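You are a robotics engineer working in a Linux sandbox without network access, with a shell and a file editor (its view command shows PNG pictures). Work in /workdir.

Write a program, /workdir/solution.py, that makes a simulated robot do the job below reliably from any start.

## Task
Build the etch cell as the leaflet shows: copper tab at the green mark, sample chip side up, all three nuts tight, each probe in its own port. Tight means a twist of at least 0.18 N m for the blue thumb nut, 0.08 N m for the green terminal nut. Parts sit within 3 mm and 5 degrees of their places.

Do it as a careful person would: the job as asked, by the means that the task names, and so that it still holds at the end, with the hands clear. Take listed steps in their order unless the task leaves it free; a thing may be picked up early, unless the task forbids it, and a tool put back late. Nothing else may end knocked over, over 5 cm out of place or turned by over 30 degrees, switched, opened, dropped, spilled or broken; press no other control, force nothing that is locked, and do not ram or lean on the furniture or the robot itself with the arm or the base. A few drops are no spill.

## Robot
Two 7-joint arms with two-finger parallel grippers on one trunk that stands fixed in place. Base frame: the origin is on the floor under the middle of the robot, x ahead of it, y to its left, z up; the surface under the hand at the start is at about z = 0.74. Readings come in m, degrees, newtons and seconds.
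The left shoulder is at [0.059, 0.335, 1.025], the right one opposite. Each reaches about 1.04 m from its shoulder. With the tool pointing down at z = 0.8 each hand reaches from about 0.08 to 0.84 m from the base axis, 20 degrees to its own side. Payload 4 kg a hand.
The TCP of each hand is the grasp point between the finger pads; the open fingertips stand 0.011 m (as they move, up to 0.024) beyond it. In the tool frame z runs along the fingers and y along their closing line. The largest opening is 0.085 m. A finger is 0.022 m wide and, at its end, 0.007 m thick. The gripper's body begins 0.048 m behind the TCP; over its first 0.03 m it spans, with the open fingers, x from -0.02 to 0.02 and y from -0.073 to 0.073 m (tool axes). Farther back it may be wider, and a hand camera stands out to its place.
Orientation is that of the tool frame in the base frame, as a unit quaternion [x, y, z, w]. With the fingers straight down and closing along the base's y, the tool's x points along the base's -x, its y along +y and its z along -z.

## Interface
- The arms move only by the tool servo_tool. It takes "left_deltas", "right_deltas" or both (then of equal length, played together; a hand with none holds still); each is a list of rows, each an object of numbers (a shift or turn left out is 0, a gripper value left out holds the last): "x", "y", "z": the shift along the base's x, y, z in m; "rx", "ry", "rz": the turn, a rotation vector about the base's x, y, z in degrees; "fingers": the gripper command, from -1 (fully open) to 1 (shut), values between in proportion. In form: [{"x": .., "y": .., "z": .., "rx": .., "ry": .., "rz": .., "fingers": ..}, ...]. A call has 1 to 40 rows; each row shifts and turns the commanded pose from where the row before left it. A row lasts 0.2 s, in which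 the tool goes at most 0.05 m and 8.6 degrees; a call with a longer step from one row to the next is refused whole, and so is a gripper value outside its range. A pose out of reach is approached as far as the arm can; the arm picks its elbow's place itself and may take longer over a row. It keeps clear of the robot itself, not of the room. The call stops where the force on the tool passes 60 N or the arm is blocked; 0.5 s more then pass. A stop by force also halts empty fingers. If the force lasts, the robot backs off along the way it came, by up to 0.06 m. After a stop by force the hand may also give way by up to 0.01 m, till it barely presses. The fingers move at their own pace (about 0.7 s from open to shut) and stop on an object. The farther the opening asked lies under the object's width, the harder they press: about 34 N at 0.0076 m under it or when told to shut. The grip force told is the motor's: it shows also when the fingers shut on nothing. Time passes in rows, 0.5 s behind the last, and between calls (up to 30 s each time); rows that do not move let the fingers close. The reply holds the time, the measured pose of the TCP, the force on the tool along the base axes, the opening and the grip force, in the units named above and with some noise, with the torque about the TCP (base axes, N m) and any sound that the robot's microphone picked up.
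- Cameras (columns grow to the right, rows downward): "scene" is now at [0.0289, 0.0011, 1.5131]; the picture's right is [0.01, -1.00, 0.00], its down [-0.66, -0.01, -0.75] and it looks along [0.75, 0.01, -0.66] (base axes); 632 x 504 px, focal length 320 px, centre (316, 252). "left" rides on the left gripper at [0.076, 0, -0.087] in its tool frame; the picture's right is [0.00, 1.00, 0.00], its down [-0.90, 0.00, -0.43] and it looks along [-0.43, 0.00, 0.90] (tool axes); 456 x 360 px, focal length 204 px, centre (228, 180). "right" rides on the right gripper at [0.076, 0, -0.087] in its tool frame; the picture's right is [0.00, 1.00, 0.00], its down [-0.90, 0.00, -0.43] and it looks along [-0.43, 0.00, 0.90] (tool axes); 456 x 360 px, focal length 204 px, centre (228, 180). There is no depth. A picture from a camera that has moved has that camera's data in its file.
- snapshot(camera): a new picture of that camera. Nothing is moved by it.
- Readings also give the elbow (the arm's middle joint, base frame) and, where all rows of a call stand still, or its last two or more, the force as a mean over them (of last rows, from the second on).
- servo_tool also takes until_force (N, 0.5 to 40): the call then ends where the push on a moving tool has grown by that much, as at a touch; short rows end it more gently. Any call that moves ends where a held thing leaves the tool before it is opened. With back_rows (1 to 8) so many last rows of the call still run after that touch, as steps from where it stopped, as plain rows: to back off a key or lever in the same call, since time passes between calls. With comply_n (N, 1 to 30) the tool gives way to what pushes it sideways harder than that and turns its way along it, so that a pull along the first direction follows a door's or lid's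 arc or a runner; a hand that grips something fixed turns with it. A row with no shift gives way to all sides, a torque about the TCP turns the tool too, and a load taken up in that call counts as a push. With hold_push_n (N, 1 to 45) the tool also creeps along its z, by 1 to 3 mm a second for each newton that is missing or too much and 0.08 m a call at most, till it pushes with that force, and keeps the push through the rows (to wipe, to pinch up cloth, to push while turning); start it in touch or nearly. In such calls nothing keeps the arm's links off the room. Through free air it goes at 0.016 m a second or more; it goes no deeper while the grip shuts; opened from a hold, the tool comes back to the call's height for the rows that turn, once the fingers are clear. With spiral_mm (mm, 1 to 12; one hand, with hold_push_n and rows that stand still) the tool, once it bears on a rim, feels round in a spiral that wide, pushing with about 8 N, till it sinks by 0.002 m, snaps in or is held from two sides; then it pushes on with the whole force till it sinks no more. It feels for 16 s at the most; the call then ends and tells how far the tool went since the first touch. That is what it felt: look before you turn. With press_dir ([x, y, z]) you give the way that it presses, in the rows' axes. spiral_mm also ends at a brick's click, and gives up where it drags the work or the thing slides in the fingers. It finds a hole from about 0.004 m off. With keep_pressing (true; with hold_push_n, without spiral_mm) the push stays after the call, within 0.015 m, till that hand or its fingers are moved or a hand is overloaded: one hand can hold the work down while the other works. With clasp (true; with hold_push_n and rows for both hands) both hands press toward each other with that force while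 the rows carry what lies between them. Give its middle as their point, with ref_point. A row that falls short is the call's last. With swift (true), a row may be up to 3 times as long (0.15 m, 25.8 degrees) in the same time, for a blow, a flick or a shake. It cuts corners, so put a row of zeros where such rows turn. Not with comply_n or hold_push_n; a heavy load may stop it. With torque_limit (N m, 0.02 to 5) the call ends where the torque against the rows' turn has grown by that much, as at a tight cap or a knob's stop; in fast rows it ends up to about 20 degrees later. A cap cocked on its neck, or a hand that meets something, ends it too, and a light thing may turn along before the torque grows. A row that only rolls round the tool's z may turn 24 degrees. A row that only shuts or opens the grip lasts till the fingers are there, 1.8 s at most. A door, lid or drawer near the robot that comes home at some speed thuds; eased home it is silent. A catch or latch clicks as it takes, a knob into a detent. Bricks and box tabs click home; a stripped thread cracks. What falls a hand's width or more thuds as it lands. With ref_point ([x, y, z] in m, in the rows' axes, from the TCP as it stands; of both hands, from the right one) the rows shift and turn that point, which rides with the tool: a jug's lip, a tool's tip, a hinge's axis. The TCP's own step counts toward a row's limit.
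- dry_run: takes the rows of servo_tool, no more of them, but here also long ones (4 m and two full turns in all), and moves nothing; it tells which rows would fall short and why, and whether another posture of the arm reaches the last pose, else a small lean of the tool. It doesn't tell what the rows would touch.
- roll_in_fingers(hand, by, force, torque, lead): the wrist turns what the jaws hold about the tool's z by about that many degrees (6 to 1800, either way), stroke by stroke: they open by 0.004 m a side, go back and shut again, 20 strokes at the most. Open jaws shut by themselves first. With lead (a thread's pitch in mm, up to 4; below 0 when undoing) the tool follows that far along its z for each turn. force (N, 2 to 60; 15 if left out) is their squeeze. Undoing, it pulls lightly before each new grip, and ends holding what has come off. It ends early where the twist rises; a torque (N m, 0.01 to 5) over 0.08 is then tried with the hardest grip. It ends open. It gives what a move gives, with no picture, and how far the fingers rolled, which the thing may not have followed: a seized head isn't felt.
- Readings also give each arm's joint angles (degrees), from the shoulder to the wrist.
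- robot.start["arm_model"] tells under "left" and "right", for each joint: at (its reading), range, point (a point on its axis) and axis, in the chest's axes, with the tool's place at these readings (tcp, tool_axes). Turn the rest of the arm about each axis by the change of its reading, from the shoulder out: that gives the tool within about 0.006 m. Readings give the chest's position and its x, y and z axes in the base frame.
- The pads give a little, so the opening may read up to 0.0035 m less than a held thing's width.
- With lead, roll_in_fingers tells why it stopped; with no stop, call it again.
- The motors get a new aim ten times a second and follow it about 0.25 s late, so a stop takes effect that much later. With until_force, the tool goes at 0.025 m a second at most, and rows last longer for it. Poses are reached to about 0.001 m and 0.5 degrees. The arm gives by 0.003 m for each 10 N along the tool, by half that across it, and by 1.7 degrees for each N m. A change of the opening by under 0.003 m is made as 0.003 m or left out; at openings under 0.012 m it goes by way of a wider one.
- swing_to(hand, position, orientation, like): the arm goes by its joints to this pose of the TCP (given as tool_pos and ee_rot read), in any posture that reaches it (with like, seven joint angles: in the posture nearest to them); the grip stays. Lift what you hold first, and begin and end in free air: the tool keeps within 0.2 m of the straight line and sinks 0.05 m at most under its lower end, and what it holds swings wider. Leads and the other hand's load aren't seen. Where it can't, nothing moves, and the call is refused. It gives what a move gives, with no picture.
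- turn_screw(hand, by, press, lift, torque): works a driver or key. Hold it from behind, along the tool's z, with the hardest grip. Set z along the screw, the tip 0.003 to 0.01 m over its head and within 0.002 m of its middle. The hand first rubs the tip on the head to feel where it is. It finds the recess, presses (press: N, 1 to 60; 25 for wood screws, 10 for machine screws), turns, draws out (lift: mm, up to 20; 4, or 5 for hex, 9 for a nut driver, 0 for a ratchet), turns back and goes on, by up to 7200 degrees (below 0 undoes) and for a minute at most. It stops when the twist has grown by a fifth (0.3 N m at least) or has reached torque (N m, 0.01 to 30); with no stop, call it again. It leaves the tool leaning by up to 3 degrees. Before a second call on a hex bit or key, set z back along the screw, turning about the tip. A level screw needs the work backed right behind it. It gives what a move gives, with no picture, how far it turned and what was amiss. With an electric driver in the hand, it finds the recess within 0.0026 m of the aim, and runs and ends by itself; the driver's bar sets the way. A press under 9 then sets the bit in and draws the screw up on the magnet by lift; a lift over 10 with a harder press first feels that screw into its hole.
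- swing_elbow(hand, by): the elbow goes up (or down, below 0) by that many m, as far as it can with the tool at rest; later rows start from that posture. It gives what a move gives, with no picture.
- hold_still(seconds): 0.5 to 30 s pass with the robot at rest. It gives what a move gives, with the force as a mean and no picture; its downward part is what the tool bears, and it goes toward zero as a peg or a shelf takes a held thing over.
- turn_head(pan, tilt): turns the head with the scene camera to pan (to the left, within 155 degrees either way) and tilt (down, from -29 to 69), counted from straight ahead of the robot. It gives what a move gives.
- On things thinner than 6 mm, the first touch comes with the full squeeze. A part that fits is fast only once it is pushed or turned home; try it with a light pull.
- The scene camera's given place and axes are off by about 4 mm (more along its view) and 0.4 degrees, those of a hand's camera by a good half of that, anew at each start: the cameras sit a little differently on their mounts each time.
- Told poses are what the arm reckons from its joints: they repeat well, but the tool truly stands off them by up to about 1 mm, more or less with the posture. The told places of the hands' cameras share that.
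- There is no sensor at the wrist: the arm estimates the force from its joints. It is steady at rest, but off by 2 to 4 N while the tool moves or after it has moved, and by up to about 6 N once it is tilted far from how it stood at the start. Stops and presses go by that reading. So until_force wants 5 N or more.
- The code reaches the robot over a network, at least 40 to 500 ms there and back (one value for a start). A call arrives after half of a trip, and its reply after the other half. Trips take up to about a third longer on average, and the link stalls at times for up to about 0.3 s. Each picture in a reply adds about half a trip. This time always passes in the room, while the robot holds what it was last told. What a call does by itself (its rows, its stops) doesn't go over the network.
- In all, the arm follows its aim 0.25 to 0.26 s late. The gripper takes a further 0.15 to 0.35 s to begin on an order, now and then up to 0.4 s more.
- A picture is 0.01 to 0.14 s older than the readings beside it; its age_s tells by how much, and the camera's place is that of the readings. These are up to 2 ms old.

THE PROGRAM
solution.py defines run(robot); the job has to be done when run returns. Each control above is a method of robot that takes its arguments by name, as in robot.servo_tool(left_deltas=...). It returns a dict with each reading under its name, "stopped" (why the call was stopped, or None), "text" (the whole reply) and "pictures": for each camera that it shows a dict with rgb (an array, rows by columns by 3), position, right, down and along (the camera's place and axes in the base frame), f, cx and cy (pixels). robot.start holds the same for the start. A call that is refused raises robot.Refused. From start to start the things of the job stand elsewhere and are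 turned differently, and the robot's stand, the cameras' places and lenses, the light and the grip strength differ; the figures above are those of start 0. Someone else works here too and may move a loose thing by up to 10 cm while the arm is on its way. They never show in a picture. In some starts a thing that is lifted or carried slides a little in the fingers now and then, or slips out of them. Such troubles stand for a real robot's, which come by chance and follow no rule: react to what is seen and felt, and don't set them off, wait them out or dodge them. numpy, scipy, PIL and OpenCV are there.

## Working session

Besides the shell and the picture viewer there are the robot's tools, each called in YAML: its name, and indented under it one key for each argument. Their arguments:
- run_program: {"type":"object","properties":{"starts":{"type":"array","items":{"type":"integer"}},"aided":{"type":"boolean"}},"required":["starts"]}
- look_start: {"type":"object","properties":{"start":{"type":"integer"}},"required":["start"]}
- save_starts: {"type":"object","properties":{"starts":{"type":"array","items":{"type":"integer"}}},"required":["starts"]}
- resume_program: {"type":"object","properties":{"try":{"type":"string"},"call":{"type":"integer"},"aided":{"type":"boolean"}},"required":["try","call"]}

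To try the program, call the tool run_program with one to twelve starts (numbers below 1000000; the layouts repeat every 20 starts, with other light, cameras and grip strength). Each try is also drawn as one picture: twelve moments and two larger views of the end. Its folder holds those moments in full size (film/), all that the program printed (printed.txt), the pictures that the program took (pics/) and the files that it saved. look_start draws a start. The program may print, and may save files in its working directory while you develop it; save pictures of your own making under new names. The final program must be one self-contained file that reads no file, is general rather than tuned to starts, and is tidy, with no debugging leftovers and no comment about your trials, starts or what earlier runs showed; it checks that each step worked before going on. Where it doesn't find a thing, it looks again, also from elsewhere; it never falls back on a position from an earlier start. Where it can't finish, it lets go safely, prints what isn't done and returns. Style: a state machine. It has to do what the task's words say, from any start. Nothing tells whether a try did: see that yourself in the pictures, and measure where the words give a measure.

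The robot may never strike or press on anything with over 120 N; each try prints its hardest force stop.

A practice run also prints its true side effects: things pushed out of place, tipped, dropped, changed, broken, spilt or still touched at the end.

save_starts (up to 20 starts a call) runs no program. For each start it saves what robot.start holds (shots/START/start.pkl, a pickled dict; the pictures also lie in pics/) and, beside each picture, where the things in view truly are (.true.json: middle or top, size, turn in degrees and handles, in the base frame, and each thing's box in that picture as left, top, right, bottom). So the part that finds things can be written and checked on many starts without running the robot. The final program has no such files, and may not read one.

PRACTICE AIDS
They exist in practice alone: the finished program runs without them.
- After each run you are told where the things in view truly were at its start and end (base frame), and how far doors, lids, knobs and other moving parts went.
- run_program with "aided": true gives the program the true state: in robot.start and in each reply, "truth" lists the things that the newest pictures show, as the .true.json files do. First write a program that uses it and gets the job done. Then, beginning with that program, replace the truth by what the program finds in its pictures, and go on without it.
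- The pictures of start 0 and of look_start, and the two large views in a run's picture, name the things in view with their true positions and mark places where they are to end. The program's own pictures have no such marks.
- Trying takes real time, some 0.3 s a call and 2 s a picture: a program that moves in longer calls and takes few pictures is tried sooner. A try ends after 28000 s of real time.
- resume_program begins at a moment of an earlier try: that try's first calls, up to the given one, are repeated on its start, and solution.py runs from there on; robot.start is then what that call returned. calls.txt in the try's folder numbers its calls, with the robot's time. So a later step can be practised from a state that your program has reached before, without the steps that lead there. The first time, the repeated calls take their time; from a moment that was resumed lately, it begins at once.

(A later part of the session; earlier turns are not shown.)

View /workdir/pics/all_scene.png

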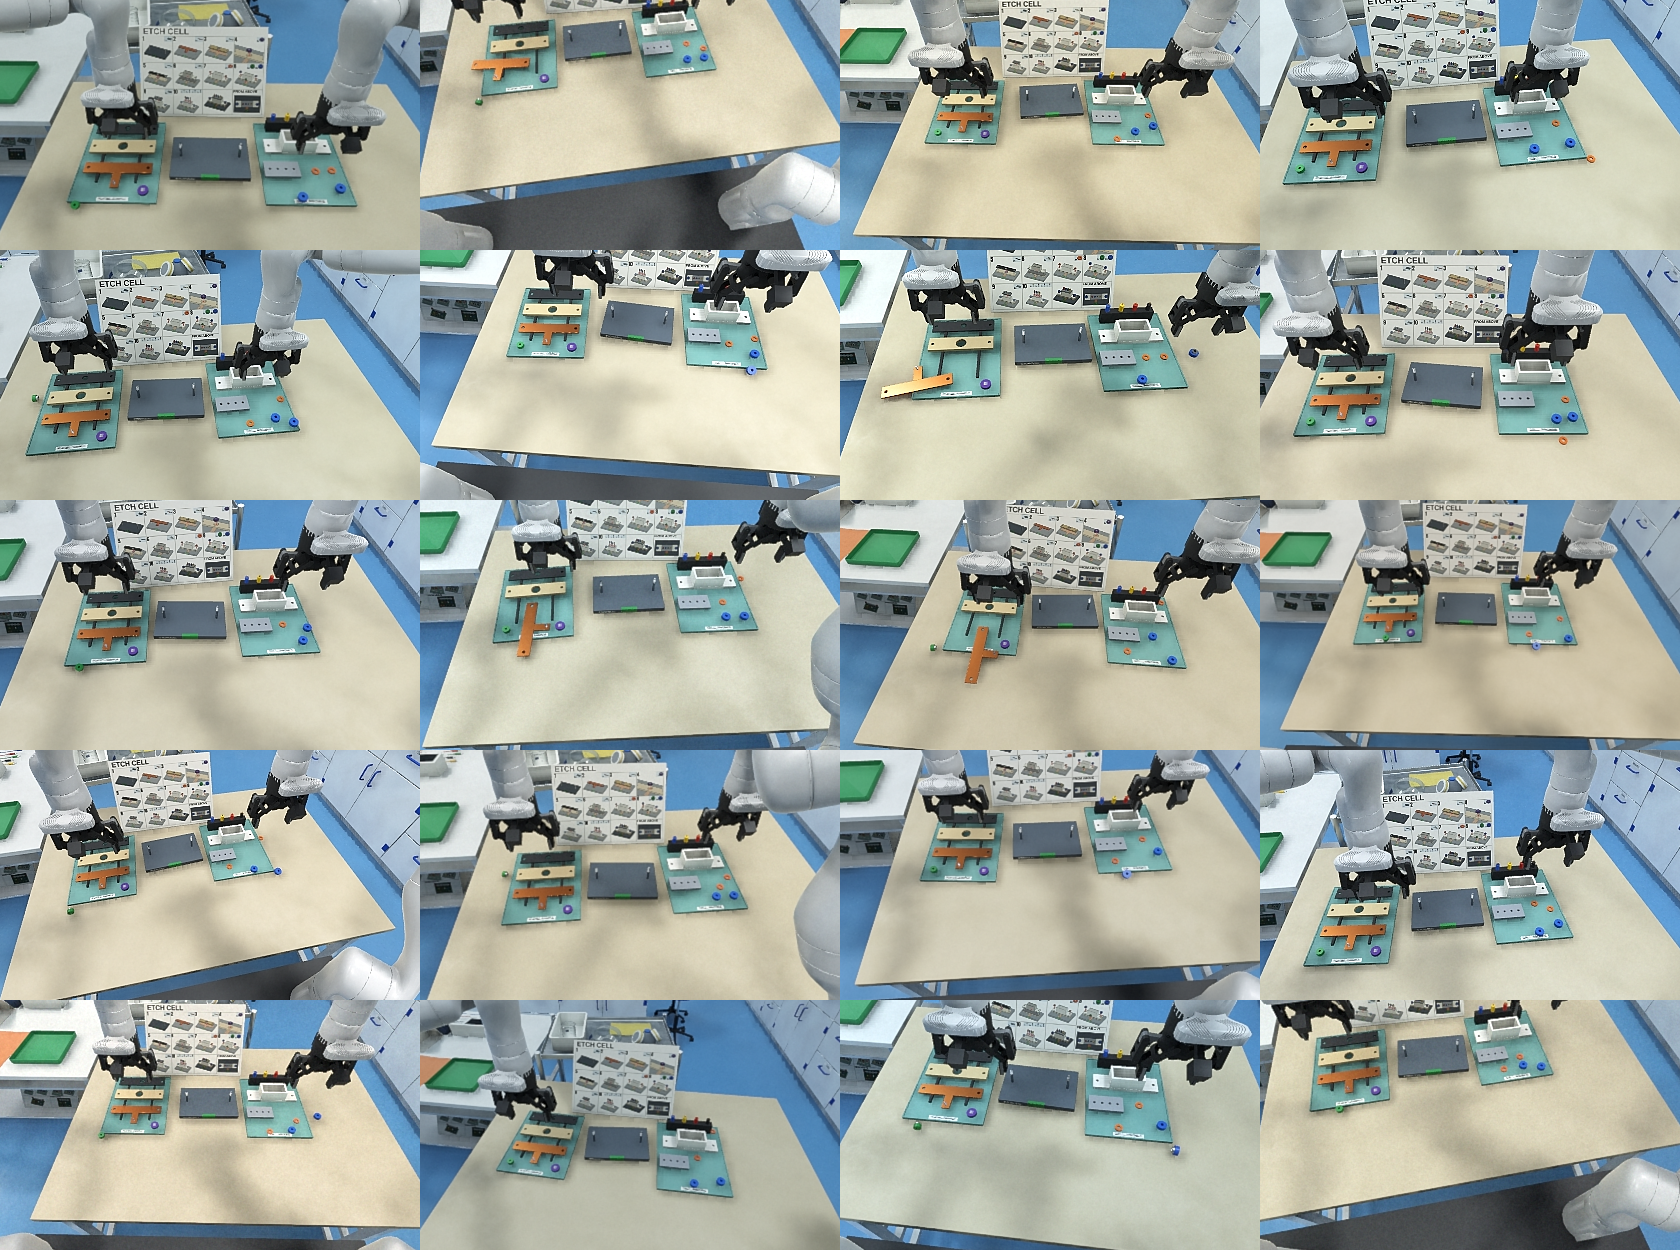

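View /workdir/pics/s0.png

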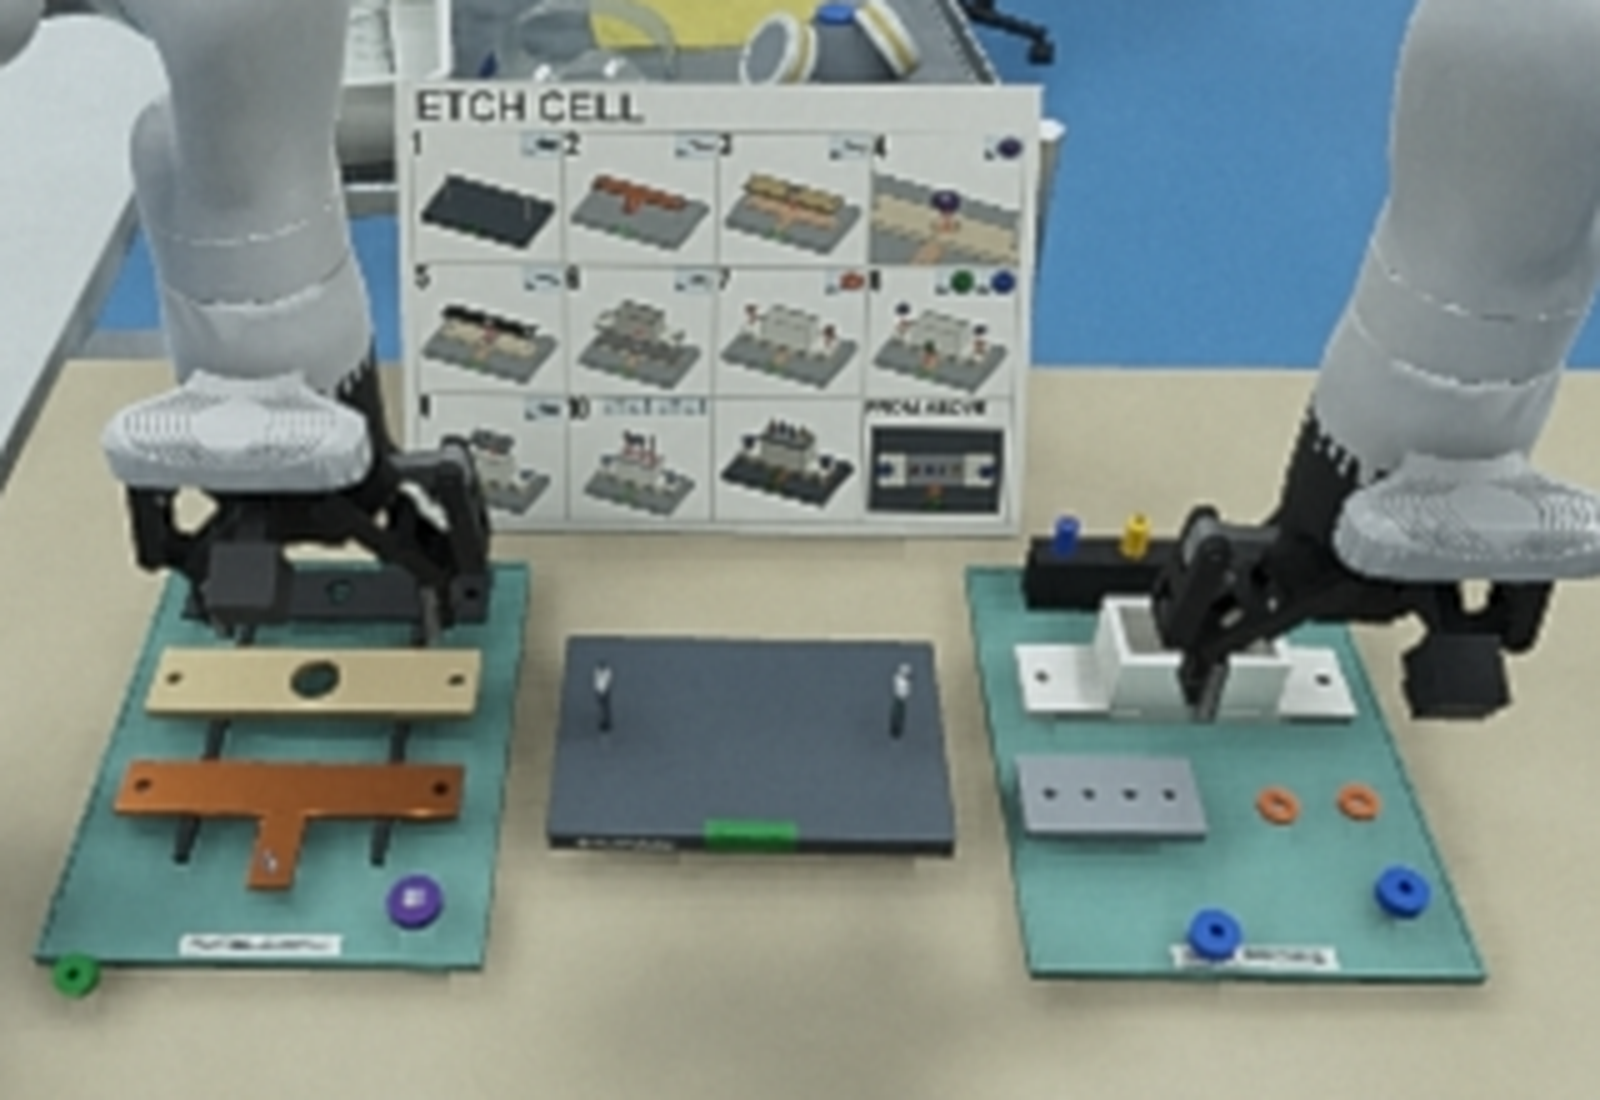

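```bash
cd /workdir; python3 -c "
import json,pickle,collections
D=collections.defaultdict(list)
for s in range(20):
    seen={}
    for c in ['scene','left','right']:
        t=json.load(open(f'shots/{s}/pics/000_{c}.true.json'))
        for th in t['things']:
            seen[(th['name'],tuple(th['centre']))]=th
    for (n,c),th in seen.items(): D[n].append((s,th))
for n,l in D.items():
    if 'electrode' in n and 'blue' not in n or 'probe' in n or 'tube' in n or 'black' in n: continue
    print(n)
    print('; '.join('%d:%s y%d t%d'%(s,' '.join(str(int(round(v*1000))) for v in th['centre']),th['yaw'],th['tilt']) for s,th in l))
for s in range(20):
    st=pickle.load(open(f'shots/{s}/start.pkl','rb'))
    print(s, st['left_tool_pos'],st['right_tool_pos'],st['left_ee_rot'],st['right_ee_rot'],st['head pan, tilt'], st['pictures']['scene']['f'], st['pictures']['left']['f'], st['pictures']['right']['f'])
"
```

```text
etch cell base
0:640 -29 779 y-91 t0; 1:667 -28 779 y-89 t0; 2:676 -35 779 y-85 t0; 3:654 -38 779 y-90 t0; 4:644 17 779 y-93 t0; 5:644 -23 779 y-95 t0; 6:668 -92 779 y-90 t0; 7:658 25 779 y-96 t0; 8:639 -25 779 y-94 t0; 9:650 -71 779 y-89 t0; 10:687 -33 779 y-85 t0; 11:642 -25 779 y-91 t0; 12:660 -34 779 y-86 t0; 13:630 -76 779 y-94 t0; 14:636 -68 779 y-91 t0; 15:634 -33 779 y-90 t0; 16:648 -33 779 y-89 t0; 17:659 72 779 y-85 t0; 18:646 68 779 y-93 t0; 19:634 -37 779 y-94 t0
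copper contact plate
0:571 235 765 y-90 t0; 1:576 301 765 y-98 t5; 2:564 269 765 y-90 t0; 3:572 272 765 y-93 t0; 4:571 285 765 y-90 t0; 5:567 264 765 y-87 t0; 6:553 298 761 y98 t5; 7:572 303 765 y-88 t0; 8:571 235 765 y-90 t0; 9:523 217 760 y0 t1; 10:483 213 760 y0 t6; 11:564 257 765 y-86 t0; 12:571 235 765 y-90 t0; 13:571 185 765 y-90 t0; 14:568 216 765 y-94 t0; 15:547 261 765 y-94 t0; 16:577 251 765 y-90 t0; 17:571 349 765 y-91 t0; 18:571 335 765 y-90 t0; 19:571 235 765 y-90 t0
beige sample plate
0:672 235 761 y-90 t0; 1:672 235 761 y-90 t0; 2:665 269 761 y-90 t0; 3:673 266 761 y-93 t0; 4:672 285 761 y-90 t0; 5:668 269 761 y-87 t0; 6:672 185 761 y-90 t0; 7:673 306 761 y-88 t0; 8:672 235 761 y-90 t0; 9:667 233 761 y-86 t0; 10:672 235 761 y-90 t0; 11:664 264 761 y-86 t0; 12:672 235 761 y-90 t0; 13:672 185 761 y-90 t0; 14:668 209 761 y-94 t0; 15:648 255 761 y-94 t0; 16:678 251 761 y-90 t0; 17:672 346 761 y-91 t0; 18:672 335 761 y-90 t0; 19:672 235 761 y-90 t0
purple chip sample
0:525 155 753 y-90 t0; 1:525 155 753 y-90 t0; 2:518 189 753 y-90 t0; 3:521 195 753 y-93 t0; 4:525 205 753 y-90 t0; 5:525 182 753 y-87 t0; 6:525 105 753 y-90 t0; 7:528 221 753 y-88 t0; 8:525 155 753 y-90 t0; 9:525 144 753 y-86 t0; 10:525 155 753 y-90 t0; 11:523 174 753 y-86 t0; 12:525 155 753 y-90 t0; 13:525 105 753 y-90 t0; 14:516 140 753 y-94 t0; 15:497 184 753 y-94 t0; 16:532 170 753 y-90 t0; 17:523 270 753 y-91 t0; 18:525 255 753 y-90 t0; 19:525 155 753 y-90 t0
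white cell body
0:685 -295 775 y-90 t0; 1:685 -295 775 y-90 t0; 2:685 -295 775 y-90 t0; 3:685 -295 775 y-90 t0; 4:685 -245 775 y-90 t0; 5:685 -295 775 y-90 t0; 6:685 -345 775 y-90 t0; 7:685 -245 775 y-90 t0; 8:685 -295 775 y-90 t0; 9:685 -345 775 y-90 t0; 10:685 -295 775 y-90 t0; 11:685 -295 775 y-90 t0; 12:685 -295 775 y-90 t0; 13:685 -345 775 y-90 t0; 14:685 -345 775 y-90 t0; 15:685 -295 775 y-90 t0; 16:685 -295 775 y-90 t0; 17:685 -195 775 y-90 t0; 18:685 -195 775 y-90 t0; 19:685 -295 775 y-90 t0
orange spacer ring
0:597 -332 750 y-105 t0; 0:600 -379 750 y-90 t0; 1:608 -341 750 y25 t0; 1:580 -394 750 y-122 t0; 2:509 -259 750 y151 t0; 2:611 -389 750 y65 t0; 3:487 -427 742 y-122 t0; 3:615 -367 750 y125 t0; 4:526 -225 750 y-12 t0; 4:605 -342 750 y-146 t0; 5:574 -312 750 y-8 t0; 5:600 -397 750 y-21 t0; 6:600 -373 750 y-90 t0; 6:600 -429 750 y-90 t0; 7:472 -293 742 y25 t0; 7:600 -329 750 y-90 t0; 8:600 -326 750 y32 t0; 9:708 -478 742 y104 t0; 9:599 -382 750 y55 t0; 10:760 -394 750 y8 t0; 10:534 -240 750 y-158 t0; 11:528 -251 750 y-157 t0; 11:600 -379 750 y-90 t0; 12:670 -428 742 y-124 t0; 12:541 -248 750 y79 t0; 13:578 -402 750 y-20 t0; 13:617 -441 750 y7 t0; 14:532 -287 750 y45 t0; 14:618 -402 750 y-117 t0; 15:627 -333 750 y110 t0; 15:600 -379 750 y-90 t0; 16:513 -260 750 y-69 t0; 16:563 -370 750 y-69 t0; 17:627 -218 750 y-40 t0; 18:607 -233 750 y-176 t0; 18:521 -169 750 y57 t0; 19:577 -326 750 y-66 t0; 19:536 -260 750 y127 t0
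grey cell lid
0:595 -233 756 y-90 t0; 1:595 -233 756 y-90 t0; 2:595 -233 756 y-90 t0; 3:595 -233 756 y-90 t0; 4:595 -183 756 y-90 t0; 5:595 -233 756 y-90 t0; 6:595 -283 756 y-90 t0; 7:595 -183 756 y-90 t0; 8:595 -233 756 y-90 t0; 9:595 -283 756 y-90 t0; 10:595 -233 756 y-90 t0; 11:595 -233 756 y-90 t0; 12:595 -233 756 y-90 t0; 13:595 -283 756 y-90 t0; 14:595 -283 756 y-90 t0; 15:595 -233 756 y-90 t0; 16:595 -233 756 y-90 t0; 17:595 -133 756 y-90 t0; 18:595 -133 756 y-90 t0; 19:595 -233 756 y-90 t0
blue reference electrode
0:762 -229 787 y-90 t0; 1:762 -229 787 y-90 t0; 2:762 -229 787 y-90 t0; 3:762 -229 787 y-90 t0; 4:762 -179 787 y-90 t0; 5:762 -229 787 y-90 t0; 6:762 -279 787 y-90 t0; 7:762 -179 787 y-90 t0; 8:762 -229 787 y-90 t0; 9:762 -279 787 y-90 t0; 10:762 -229 787 y-90 t0; 11:762 -229 787 y-90 t0; 12:762 -229 787 y-90 t0; 13:762 -279 787 y-90 t0; 14:762 -279 787 y-90 t0; 15:762 -229 787 y-90 t0; 16:762 -229 787 y-90 t0; 17:762 -129 787 y-90 t0; 18:762 -129 787 y-90 t0; 19:762 -229 787 y-90 t0
blue thumb nut
0:507 -273 756 y14 t0; 0:535 -381 756 y90 t0; 1:535 -323 756 y90 t0; 1:535 -381 756 y90 t0; 2:535 -323 756 y90 t0; 2:559 -390 756 y135 t0; 3:526 -276 756 y67 t0; 3:535 -381 756 y90 t0; 4:532 -302 756 y-175 t0; 4:511 -351 756 y54 t0; 5:480 -363 750 y-111 t20; 5:535 -381 756 y90 t0; 6:515 -336 756 y98 t0; 6:613 -528 748 y-94 t180; 7:529 -285 756 y-90 t0; 7:535 -331 756 y90 t0; 8:528 -369 756 y2 t0; 8:576 -398 756 y-78 t0; 9:535 -373 756 y90 t0; 9:535 -431 756 y90 t0; 10:594 -329 756 y46 t0; 10:507 -371 756 y-142 t0; 11:479 -266 750 y56 t19; 11:508 -383 756 y102 t0; 12:506 -335 756 y-87 t0; 12:484 -423 750 y-86 t22; 13:535 -373 756 y90 t0; 13:535 -431 756 y90 t0; 14:479 -311 750 y87 t19; 14:557 -434 756 y-154 t0; 15:511 -312 756 y-84 t0; 15:535 -381 756 y90 t0;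 16:515 -339 756 y72 t0; 16:587 -457 748 y-27 t0; 17:517 -194 756 y-176 t0; 17:535 -281 756 y90 t0; 18:536 -287 756 y22 t0; 18:464 -315 752 y-12 t90; 19:535 -323 756 y90 t0; 19:519 -379 756 y31 t0
green terminal nut
0:480 326 750 y-164 t25; 1:466 357 750 y79 t90; 2:518 349 756 y90 t0; 3:531 355 756 y87 t0; 4:687 431 750 y4 t90; 5:517 342 756 y93 t0; 6:813 155 750 y78 t90; 7:523 381 756 y92 t0; 8:480 306 750 y81 t26; 9:515 303 756 y94 t0; 10:493 384 750 y-171 t90; 11:496 258 756 y0 t0; 12:464 339 750 y99 t90; 13:688 330 750 y-18 t90; 14:528 299 756 y86 t0; 15:507 344 756 y86 t0; 16:485 360 748 y-28 t0; 17:527 430 756 y89 t0; 18:466 399 750 y-78 t90; 19:480 265 748 y158 t0
plate parts board
8:640 235 748 y-90 t0; 17:640 347 748 y-91 t0
0 [0.5178, 0.1646, 0.9921] [0.4792, -0.2566, 0.9927] [0.0, 1.0, 0.0, 0.0] [0.0, 1.0, 0.0, 0.001] [0.7, 41.5] 319.8 204.3 204.3
1 [0.5084, 0.1934, 1.0433] [0.5318, -0.3315, 0.9992] [0.0, 1.0, 0.0, 0.0] [0.0, 1.0, 0.0, 0.0] [-7.5, 61.0] 270.7 204.3 204.3
2 [0.4232, 0.1799, 1.0632] [0.4562, -0.2961, 1.0388] [0.0, 1.0, 0.0, -0.001] [0.001, 1.0, 0.0, 0.001] [1.6, 49.4] 259.4 204.3 204.3
3 [0.4396, 0.1355, 1.0555] [0.4928, -0.2288, 1.0053] [-0.001, 1.0, 0.0, 0.0] [-0.001, 1.0, -0.001, 0.001] [-6.0, 46.5] 324.1 204.3 204.3
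4 [0.513, 0.1787, 1.0387] [0.4986, -0.2167, 0.9954] [0.0, 1.0, 0.001, -0.001] [0.0, 1.0, 0.0, 0.001] [-6.1, 43.2] 301.4 204.3 204.3
5 [0.4455, 0.1143, 1.071] [0.4108, -0.2066, 1.0921] [0.0, 1.0, 0.0, 0.001] [-0.002, 1.0, 0.001, 0.0] [4.0, 55.5] 287.5 204.3 204.3
6 [0.5236, 0.1459, 1.0138] [0.4901, -0.391, 0.9844] [0.0, 1.0, 0.0, 0.0] [0.0, 1.0, 0.0, 0.0] [-3.3, 50.3] 316.7 204.3 204.3
7 [0.4883, 0.2387, 1.0215] [0.4333, -0.1546, 1.0912] [0.0, 1.0, 0.001, 0.0] [0.0, 1.0, 0.0, 0.0] [0.0, 44.5] 324.2 204.3 204.3
8 [0.5149, 0.1732, 1.0296] [0.4719, -0.27, 1.0584] [0.0, 1.0, 0.0, 0.0] [0.0, 1.0, 0.001, 0.001] [-3.8, 47.1] 290.3 204.3 204.3
9 [0.5287, 0.1255, 1.0012] [0.5035, -0.3561, 1.0381] [-0.002, 1.0, 0.0, 0.0] [-0.001, 1.0, 0.0, 0.001] [-2.3, 51.5] 291.1 204.3 204.3
10 [0.4406, 0.1312, 1.0555] [0.4713, -0.2707, 1.085] [-0.002, 1.0, 0.0, -0.001] [0.0, 1.0, 0.0, 0.001] [4.8, 46.7] 276.3 204.3 204.3
11 [0.4363, 0.1448, 1.0621] [0.4815, -0.2522, 1.0543] [0.0, 1.0, 0.0, 0.0] [0.0, 1.0, 0.0, 0.001] [1.0, 48.8] 249.8 204.3 204.3
12 [0.4335, 0.1532, 1.0592] [0.4488, -0.3068, 1.0631] [-0.004, 1.0, 0.0, -0.001] [0.0, 1.0, 0.0, 0.0] [-11.1, 49.9] 237.9 204.3 204.3
13 [0.5199, 0.1582, 1.0409] [0.5515, -0.3303, 1.0054] [-0.001, 1.0, 0.0, 0.0] [-0.001, 1.0, 0.0, 0.001] [-4.6, 45.1] 281.0 204.3 204.3
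14 [0.5197, 0.1594, 0.9916] [0.5332, -0.3301, 0.9942] [-0.001, 1.0, 0.0, 0.0] [-0.001, 1.0, 0.0, 0.001] [-3.2, 52.7] 279.1 204.3 204.3
15 [0.4466, 0.1081, 1.0512] [0.4788, -0.2582, 1.0823] [0.0, 1.0, 0.0, 0.0] [0.0, 1.0, 0.0, 0.001] [-5.6, 40.5] 283.2 204.3 204.3
16 [0.5078, 0.1934, 1.0265] [0.4618, -0.2869, 1.057] [0.0, 1.0, 0.0, 0.0] [0.0, 1.0, 0.0, 0.001] [1.0, 50.3] 239.9 204.3 204.3
17 [0.4692, 0.275, 1.0531] [0.4144, -0.6447, 1.011] [-0.001, 1.0, 0.0, 0.0] [0.0, 1.0, -0.001, 0.0] [6.6, 41.1] 261.5 204.3 204.3
18 [0.429, 0.1661, 1.0572] [0.422, -0.1832, 1.0792] [-0.001, 1.0, 0.0, 0.0] [0.0, 1.0, 0.001, 0.001] [6.4, 52.3] 313.6 204.3 204.3
19 [0.5072, 0.196, 1.0338] [0.4726, -0.2694, 1.0602] [-0.001, 1.0, 0.0, 0.0] [-0.001, 1.0, -0.001, 0.001] [-10.2, 59.5] 283.4 204.3 204.3
```

look_start:
  start: 6

```text
time_s: 0.0
left_tool_pos: [0.5236, 0.1459, 1.0138]
left_ee_rot: [0.0, 1.0, 0.0, 0.0]
left_contact_force: [0.0, 0.0, 0.0]
left_wrist_torque: [0.0, 0.0, 0.0]
left_opening: 0.0853
left_grasp_force: 0.0
left_joint angles: [-1.8, 33.1, -41.2, 75.4, 21.5, 79.3, 141.3]
left_elbow: [0.2859, 0.344, 1.38]
right_tool_pos: [0.4901, -0.391, 0.9844]
right_ee_rot: [0.0, 1.0, 0.0, 0.0]
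right_contact_force: [0.0, 0.0, 0.0]
right_wrist_torque: [0.0, 0.0, 0.0]
right_opening: 0.0853
right_grasp_force: 0.0
right_joint angles: [27.3, 25.7, 52.2, 94.5, -21.3, 70.4, -150.5]
right_elbow: [0.23, -0.251, 1.402]
chest position: [-0.0, -0.0001, 1.0249]
chest axes: [[1.0, 0.0, 0.0], [0.0, 1.0, 0.0], [0.0, 0.0, 1.0]]
head pan, tilt: [-3.3, 50.3]
pictures: runs/002_start6/pics/000_scene.png, runs/002_start6/pics/000_right.png, runs/002_start6/pics/000_left.png
```

View /workdir/runs/002_start6/pics/000_scene.png

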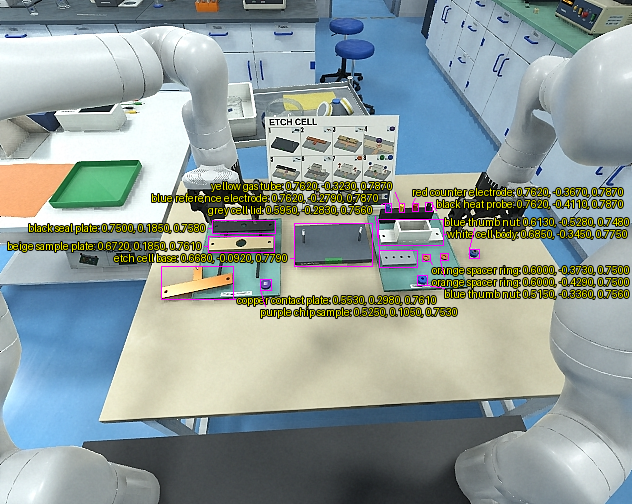

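```bash
cd /workdir; ls -R runs; cat shots/8/pics/000_left.true.json | python3 -m json.tool | grep -A25 board | tr -d ' \n'; pip list 2>/dev/null | head -80
```

```text
runs:
002_start6

runs/002_start6:
pics

runs/002_start6/pics:
000_left.json
000_left.png
000_right.json
000_right.png
000_scene.json
000_scene.png
"name":"platepartsboard","centre":[0.64,0.235,0.748],"size":[0.24,0.3,0.016],"yaw":-90.0,"tilt":0,"foot_top_z":[0.74,0.756],"box":[193,116,331,249]}]}
```

```bash
cd /workdir; mkdir -p dev; cat > dev/leaf.py <<'E'
import pickle, numpy as np
s=pickle.load(open('shots/0/start.pkl','rb'))
p=s['pictures']['scene']
def ray(p,u,v):
    d=p['along']+p['right']*(u-p['cx'])/p['f']+p['down']*(v-p['cy'])/p['f']
    return d
for u,v in [(263,266),(384,266),(240,272),(400,272)]:
    d=ray(p,u,v); t=(0.74-p['position'][2])/d[2]; print(p['position']+t*d)
for x in (0.85,0.9,0.95):
  for u,v in [(260,177),(388,177)]:
    d=ray(p,u,v); t=(x-p['position'][0])/d[0]; print(p['position']+t*d)
E
python3 dev/leaf.py
cat > solution.py <<'E'
import numpy as np, time, os
from scipy.spatial.transform import Rotation as Rot

DOWN = Rot.from_quat([0,1,0,0])
def run(robot):
    st = {'r': robot.start}
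    print(os.getcwd(), os.listdir('.'))
    def move(hand, pos, rot):
        r = st['r']
        p0 = np.array(r[hand+'_tool_pos']); R0 = Rot.from_quat(r[hand+'_ee_rot'])
        d = np.array(pos)-p0; rv = (rot*R0.inv()).as_rotvec(degrees=True)
        n = int(max(np.ceil(np.linalg.norm(d)/0.03), np.ceil(np.linalg.norm(rv)/8), 1))
        rows = [dict(x=d[0]/n,y=d[1]/n,z=d[2]/n,rx=rv[0]/n,ry=rv[1]/n,rz=rv[2]/n) for _ in range(n)]
        t=time.time()
        st['r'] = robot.servo_tool(**{hand+'_deltas':rows})
        print('move', hand, pos, st['r'][hand+'_tool_pos'], st['r']['stopped'], list(st['r'].get('pictures',{}).keys()), time.time()-t)
    def snap(c):
        t=time.time()
        r = robot.snapshot(camera=c)
        print('snap', time.time()-t, list(r.keys()))
        return r
    move('right',[0.45,-0.35,1.0],DOWN)
    print(st['r']['text'])
    R = Rot.from_euler('y',-50,degrees=True)*DOWN
    move('left',[0.66,0.0,0.97],R)
    print(snap('left')['text'])
    for z in (1.02,0.95,0.89):
        for y in (0.07,-0.03,-0.13):
            move('left',[0.78,y,z],R)
            snap('left')
    move('left',[0.6,0.0,1.0],DOWN)
    snap('left')
    move('left',[0.62,-0.03,0.87],DOWN)
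    snap('left')
    for p in ([0.53,0.235,0.85],[0.6,0.235,0.85],[0.7,0.235,0.85],[0.52,0.155,0.80]):
        move('left',p,DOWN); snap('left')
    move('left',[0.5,0.3,1.0],DOWN)
    for p in ([0.53,-0.33,0.87],[0.6,-0.233,0.85],[0.7,-0.295,0.87],[0.76,-0.295,0.87]):
        move('right',p,DOWN); snap('right')
    move('right',[0.5,-0.4,1.0],DOWN)
    snap('scene')
E
```

```text
[0.82685185 0.19580717 0.74      ]
[ 0.83232022 -0.22479468  0.74      ]
[0.79648231 0.2701401  0.74      ]
[ 0.80356999 -0.27501114  0.74      ]
[0.85       0.17124615 1.06982751]
[ 0.85       -0.191958    1.07236991]
[0.9        0.18160702 1.04283491]
[ 0.9        -0.20371406  1.04553213]
[0.95       0.19196789 1.01584231]
[ 0.95       -0.21547012  1.01869435]
```

```bash
cd /workdir; sed -i 's/\[0.78,y,z\]/[0.79+(z-0.89)*0.2,y,z]/' solution.py
```

```text
(no output)
```

run_program:
  starts: [0]
  aided: true

```text
start 0: the program ran to its end; ended at 50 s after 44 calls; force stops 0; side effects: none; picture: runs/003_start0/film.png
truly, at the start (base frame, m): etch cell base middle [0.64, -0.029, 0.779], turned -91.0 degrees; copper contact plate middle [0.571, 0.235, 0.765], turned -90.0 degrees; beige sample plate middle [0.672, 0.235, 0.761], turned -90.0 degrees; purple chip sample middle [0.525, 0.155, 0.753], turned -90.0 degrees; black seal plate middle [0.75, 0.235, 0.758], turned -90.0 degrees; white cell body middle [0.685, -0.295, 0.775], turned -90.0 degrees; orange spacer ring middle [0.597, -0.332, 0.75], turned -105.0 degrees; orange spacer ring middle [0.6, -0.379, 0.75], turned -90.0 degrees; grey cell lid middle [0.595, -0.233, 0.756], turned -90.0 degrees; red counter electrode middle [0.762, -0.317, 0.787], turned -90.0 degrees; blue reference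 electrode middle [0.762, -0.229, 0.787], turned -90.0 degrees; black heat probe middle [0.762, -0.361, 0.787], turned -90.0 degrees; yellow gas tube middle [0.762, -0.273, 0.787], turned -90.0 degrees; blue thumb nut middle [0.507, -0.273, 0.756], turned 14.0 degrees; blue thumb nut middle [0.535, -0.381, 0.756], turned 90.0 degrees; green terminal nut middle [0.48, 0.326, 0.75], turned -164.0 degrees
truly, at the end (base frame, m): etch cell base middle [0.64, -0.029, 0.779], turned -91.0 degrees; copper contact plate middle [0.571, 0.235, 0.765], turned -90.0 degrees; beige sample plate middle [0.672, 0.235, 0.761], turned -90.0 degrees; purple chip sample middle [0.525, 0.155, 0.753], turned -90.0 degrees; black seal plate middle [0.75, 0.235, 0.758], turned -90.0 degrees; white cell body middle [0.685, -0.295, 0.775], turned -90.0 degrees; orange spacer ring middle [0.597, -0.332, 0.75], turned -105.0 degrees; orange spacer ring middle [0.6, -0.379, 0.75], turned -90.0 degrees; grey cell lid middle [0.595, -0.233, 0.756], turned -90.0 degrees; red counter electrode middle [0.762, -0.317, 0.787], turned -90.0 degrees; blue reference electrode middle [0.762, -0.229, 0.787], turned -90.0 degrees; black heat probe middle [0.762, -0.361, 0.787], turned -90.0 degrees; yellow gas tube middle [0.762, -0.273, 0.787], turned -90.0 degrees; blue thumb nut middle [0.507, -0.273, 0.756], turned 14.0 degrees; blue thumb nut middle [0.535, -0.381, 0.756], turned 90.0 degrees; green terminal nut middle [0.48, 0.326, 0.75], turned -164.0 degrees
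[] 1.7920246124267578
snap 0.5630297660827637 ['stopped', 'text', 'taken', 'truth', 'pictures']
move left [0.802, -0.13, 0.95] [0.8032, -0.1297, 0.9503] None [] 1.6561682224273682
snap 0.5561375617980957 ['stopped', 'text', 'taken', 'truth', 'pictures']
move left [0.79, 0.07, 0.89] [0.7898, 0.069, 0.8907] None [] 2.525789499282837
snap 0.7085812091827393 ['stopped', 'text', 'taken', 'truth', 'pictures']
move left [0.79, -0.03, 0.89] [0.79, -0.0301, 0.8889] None [] 1.609386682510376
snap 0.47472715377807617 ['stopped', 'text', 'taken', 'truth', 'pictures']
move left [0.79, -0.13, 0.89] [0.79, -0.13, 0.8911] None [] 1.4488942623138428
snap 0.5225203037261963 ['stopped', 'text', 'taken', 'truth', 'pictures']
move left [0.6, 0.0, 1.0] [0.6004, 0.0, 0.9999] None [] 2.6770970821380615
snap 0.7345216274261475 ['stopped', 'text', 'taken', 'truth', 'pictures']
move left [0.62, -0.03, 0.87] [0.6193, -0.0299, 0.8691] None [] 1.769545316696167
snap 0.5495011806488037 ['stopped', 'text', 'taken', 'truth', 'pictures']
move left [0.53, 0.235, 0.85] [0.5305, 0.2349, 0.8505] None [] 2.593095541000366
snap 0.48645997047424316 ['stopped', 'text', 'taken', 'truth', 'pictures']
move left [0.6, 0.235, 0.85] [0.5999, 0.2347, 0.8499] None [] 1.4771158695220947
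snap 0.5689735412597656 ['stopped', 'text', 'taken', 'truth', 'pictures']
move left [0.7, 0.235, 0.85] [0.7001, 0.2345, 0.85] None [] 1.8064196109771729
snap 0.4966461658477783 ['stopped', 'text', 'taken', 'truth', 'pictures']
move left [0.52, 0.155, 0.8] [0.52, 0.1555, 0.8009] None [] 2.0183145999908447
snap 0.8209424018859863 ['stopped', 'text', 'taken', 'truth', 'pictures']
move left [0.5, 0.3, 1.0] [0.5009, 0.3003, 0.9997] None [] 2.5201714038848877
move right [0.53, -0.33, 0.87] [0.5302, -0.3298, 0.8697] None [] 2.108067750930786
snap 0.685370683670044 ['stopped', 'text', 'taken', 'truth', 'pictures']
move right [0.6, -0.233, 0.85] [0.6008, -0.2326, 0.8502] None [] 1.821662187576294
snap 0.6380038261413574 ['stopped', 'text', 'taken', 'truth', 'pictures']
move right [0.7, -0.295, 0.87] [0.6992, -0.2956, 0.8706] None [] 1.7034170627593994
snap 0.5720391273498535 ['stopped', 'text', 'taken', 'truth', 'pictures']
move right [0.76, -0.295, 0.87] [0.7597, -0.2951, 0.8696] None [] 1.4897892475128174
snap 0.7907462120056152 ['stopped', 'text', 'taken', 'truth', 'pictures']
move right [0.5, -0.4, 1.0] [0.5004, -0.3991, 1.0014] None [] 2.8484649658203125
snap 0.7544093132019043 ['stopped', 'text', 'taken', 'truth', 'pictures']
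```

```bash
cd /workdir; ls -R runs/003_start0 | head -90; head -50 runs/003_start0/printed.txt | cut -c1-400; head -20 runs/003_start0/calls.txt | cut -c1-300
```

```text
runs/003_start0:
calls.txt
film
film.png
pics
printed.txt
solution.py

runs/003_start0/film:
00_0s.png
01_6s.png
02_12s.png
03_18s.png
04_25s.png
05_30s.png
06_30s.png
07_36s.png
08_41s.png
09_47s.png
10_50s.png
11_50s.png

runs/003_start0/pics:
000_left.json
000_left.png
000_right.json
000_right.png
000_scene.json
000_scene.png
003_left.json
003_left.png
006_left.json
006_left.png
008_left.json
008_left.png
010_left.json
010_left.png
013_left.json
013_left.png
015_left.json
015_left.png
017_left.json
017_left.png
020_left.json
020_left.png
022_left.json
022_left.png
024_left.json
024_left.png
027_left.json
027_left.png
029_left.json
029_left.png
031_left.json
031_left.png
034_left.json
034_left.png
036_left.json
036_left.png
039_left.json
039_left.png
043_right.json
043_right.png
045_right.json
045_right.png
047_right.json
047_right.png
050_right.json
050_right.png
052_scene.json
052_scene.png
/workdir/runs/003_start0 ['.link', 'solution.py', 'printed.txt', 'pics']
move right [0.45, -0.35, 1.0] [0.4497, -0.3498, 0.9996] None [] 1.5802452564239502
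time_s: 1.4
left_tool_pos: [0.5178, 0.1646, 0.992]
left_ee_rot: [0.0, 1.0, 0.0, 0.0]
left_contact_force: [-0.1, 0.0, 0.2]
left_wrist_torque: [0.02, 0.0, 0.03]
left_opening: 0.085
left_grasp_force: 0.0
left_joint angles: [-8.6, 34.9, -49.2, 80.6, 26.5, 76.4, 138.3]
left_elbow: [0.2928, 0.3728, 1.3731]
right_tool_pos: [0.4497, -0.3498, 0.9996]
right_ee_rot: [-0.001, 1.0, 0.002, 0.001]
right_contact_force: [0.9, 0.3, -0.5]
right_wrist_torque: [-0.28, 0.08, -0.03]
right_opening: 0.085
right_grasp_force: 0.0
right_joint angles: [-52.4, 34.0, -78.1, 97.9, 34.1, 76.6, 147.9]
right_elbow: [0.1921, -0.5191, 1.3771]
right joints allow a turn about the tool's z of: [360.0, -60.0]
chest position: [0.0001, -0.0001, 1.0251]
chest axes: [[1.0, -0.0001, 0.0], [0.0001, 1.0, 0.0], [0.0, 0.0, 1.0]]
head pan, tilt: [0.7, 41.5]
move left [0.66, 0.0, 0.97] [0.6598, -0.0, 0.9696] None [] 2.4567911624908447
snap 0.6800696849822998 ['stopped', 'text', 'taken', 'truth', 'pictures']
taken
move left [0.8160000000000001, 0.07, 1.02] [0.8168, 0.0696, 1.0205] None [] 2.0854010581970215
snap 0.8012747764587402 ['stopped', 'text', 'taken', 'truth', 'pictures']
move left [0.8160000000000001, -0.03, 1.02] [0.8148, -0.03, 1.0189] None [] 1.6143789291381836
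snap 0.5165512561798096 ['stopped', 'text', 'taken', 'truth', 'pictures']
move left [0.8160000000000001, -0.13, 1.02] [0.8165, -0.1291, 1.0207] None [] 1.7950658798217773
snap 0.5459156036376953 ['stopped', 'text', 'taken', 'truth', 'pictures']
move left [0.802, 0.07, 0.95] [0.802, 0.0696, 0.9508] None [] 2.6767773628234863
snap 0.7112612724304199 ['stopped', 'text', 'taken', 'truth', 'pictures']
move left [0.802, -0.03, 0.95] [0.8014, -0.03, 0.9493] None [] 1.7920246124267578
snap 0.5630297660827637 ['stopped', 'text', 'taken', 'truth', 'pictures']
move left [0.802, -0.13, 0.95] [0.8032, -0.1297, 0.9503] None [] 1.6561682224273682
snap 0.5561375617980957 ['stopped', 'text', 'taken', 'truth', 'pictures']
move left [0.79, 0.07, 0.89] [0.7898, 0.069, 0.8907] None [] 2.525789499282837
snap 0.7085812091827393 ['stopped', 'text', 'taken', 'truth', 'pictures']
move left [0.79, -0.03, 0.89] [0.79, -0.0301, 0.8889] None [] 1.609386682510376
snap 0.47472715377807617 ['stopped', 'text', 'taken', 'truth', 'pictures']
move left [0.79, -0.13, 0.89] [0.79, -0.13, 0.8911] None [] 1.4488942623138428
snap 0.5225203037261963 ['stopped', 'text', 'taken', 'truth', 'pictures']
move left [0.6, 0.0, 1.0] [0.6004, 0.0, 0.9999] None [] 2.6770970821380615
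snap 0.7345216274261475 ['stopped', 'text', 'taken', 'truth', 'pictures']
move left [0.62, -0.03, 0.87] [0.6193, -0.0299, 0.8691] None [] 1.769545316696167
snap 0.5495011806488037 ['stopped', 'text', 'taken', 'truth', 'pictures']
move left [0.53, 0.235, 0.85] [0.5305, 0.2349, 0.8505] None [] 2.593095541000366
snap 0.48645997047424316 ['stopped', 'text', 'taken', 'truth', 'pictures']
1 1.4 s servo_tool
2 3.8 s servo_tool
3 4.0 s snapshot
4 6.0 s servo_tool
5 6.2 s snapshot
6 7.7 s servo_tool
7 7.9 s snapshot
8 9.5 s servo_tool
9 9.7 s snapshot
10 12.2 s servo_tool
11 12.4 s snapshot
12 14.2 s servo_tool
13 14.3 s snapshot
14 15.9 s servo_tool
15 16.1 s snapshot
16 18.5 s servo_tool
17 18.7 s snapshot
18 20.4 s servo_tool
19 20.6 s snapshot
20 22.2 s servo_tool
```

View /workdir/runs/003_start0/film.png

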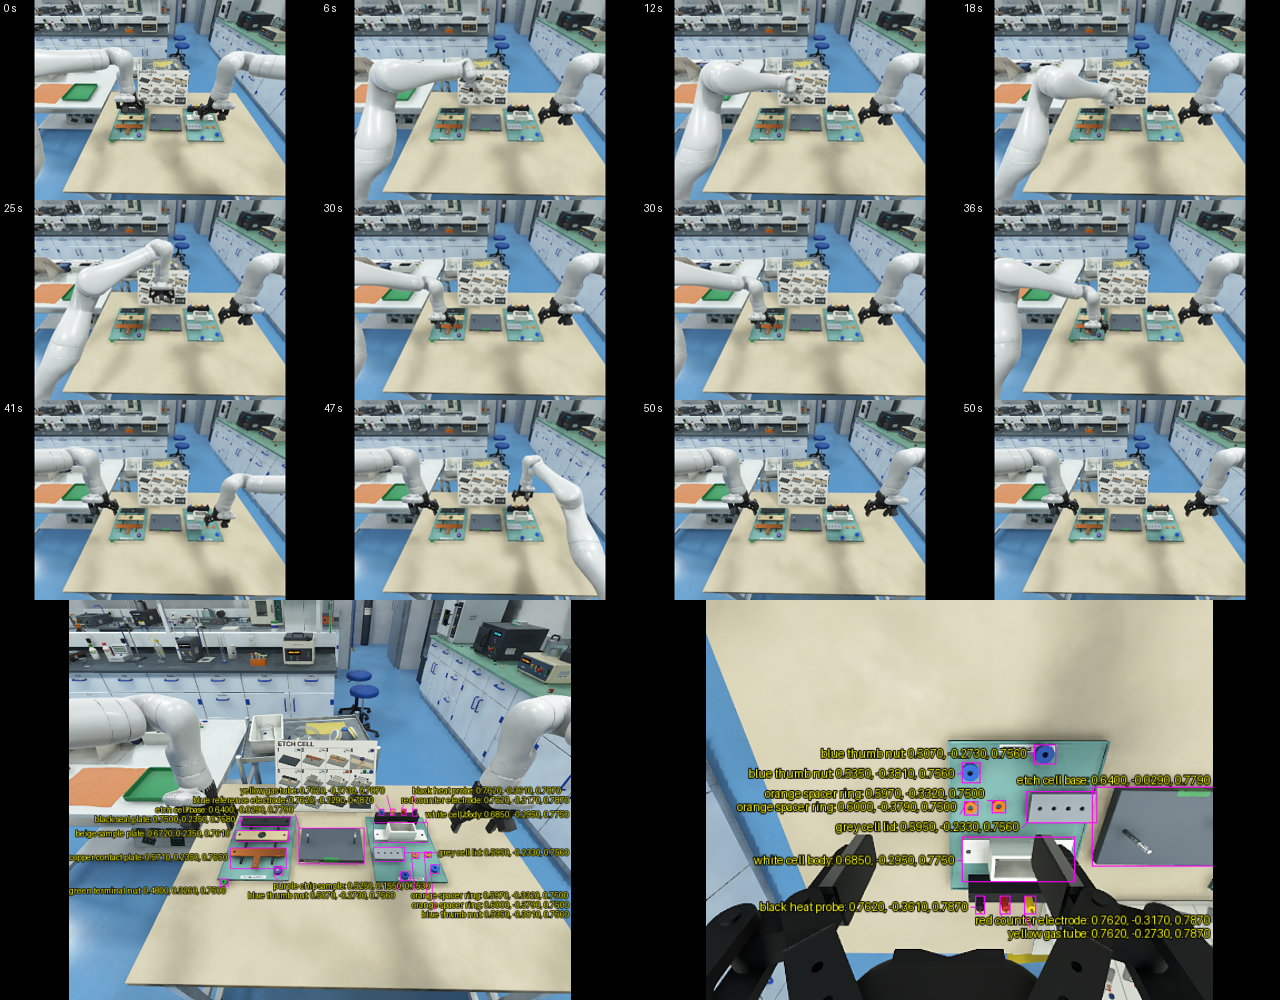

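```bash
cd /workdir; cat > dev/mont.py <<'E'
import sys
from PIL import Image, ImageDraw
# usage: mont.py out cols scale rot files...
out,cols,sc,rot=sys.argv[1],int(sys.argv[2]),float(sys.argv[3]),int(sys.argv[4])
fs=sys.argv[5:]
ims=[]
for f in fs:
    crop=None
    if '@' in f:
        f,c=f.split('@'); crop=tuple(int(v) for v in c.split(','))
    im=Image.open(f).convert('RGB')
    if crop: im=im.crop(crop)
    if rot: im=im.rotate(rot)
    im=im.resize((int(im.width*sc),int(im.height*sc)),Image.BICUBIC)
    ImageDraw.Draw(im).text((3,3),f.split('/')[-1],fill=(255,0,0))
    ims.append(im)
w=max(i.width for i in ims);h=max(i.height for i in ims)
W=Image.new('RGB',(w*cols,h*((len(ims)+cols-1)//cols)))
for i,im in enumerate(ims): W.paste(im,((i%cols)*w,(i//cols)*h))
W.save(out)
E
cd runs/003_start0/pics; python3 ../../../dev/mont.py /workdir/pics/m.png 3 1.3 180 006_left.png 008_left.png 010_left.png 013_left.png 015_left.png 017_left.png 020_left.png 022_left.png 024_left.png
```

```text
(no output)
```

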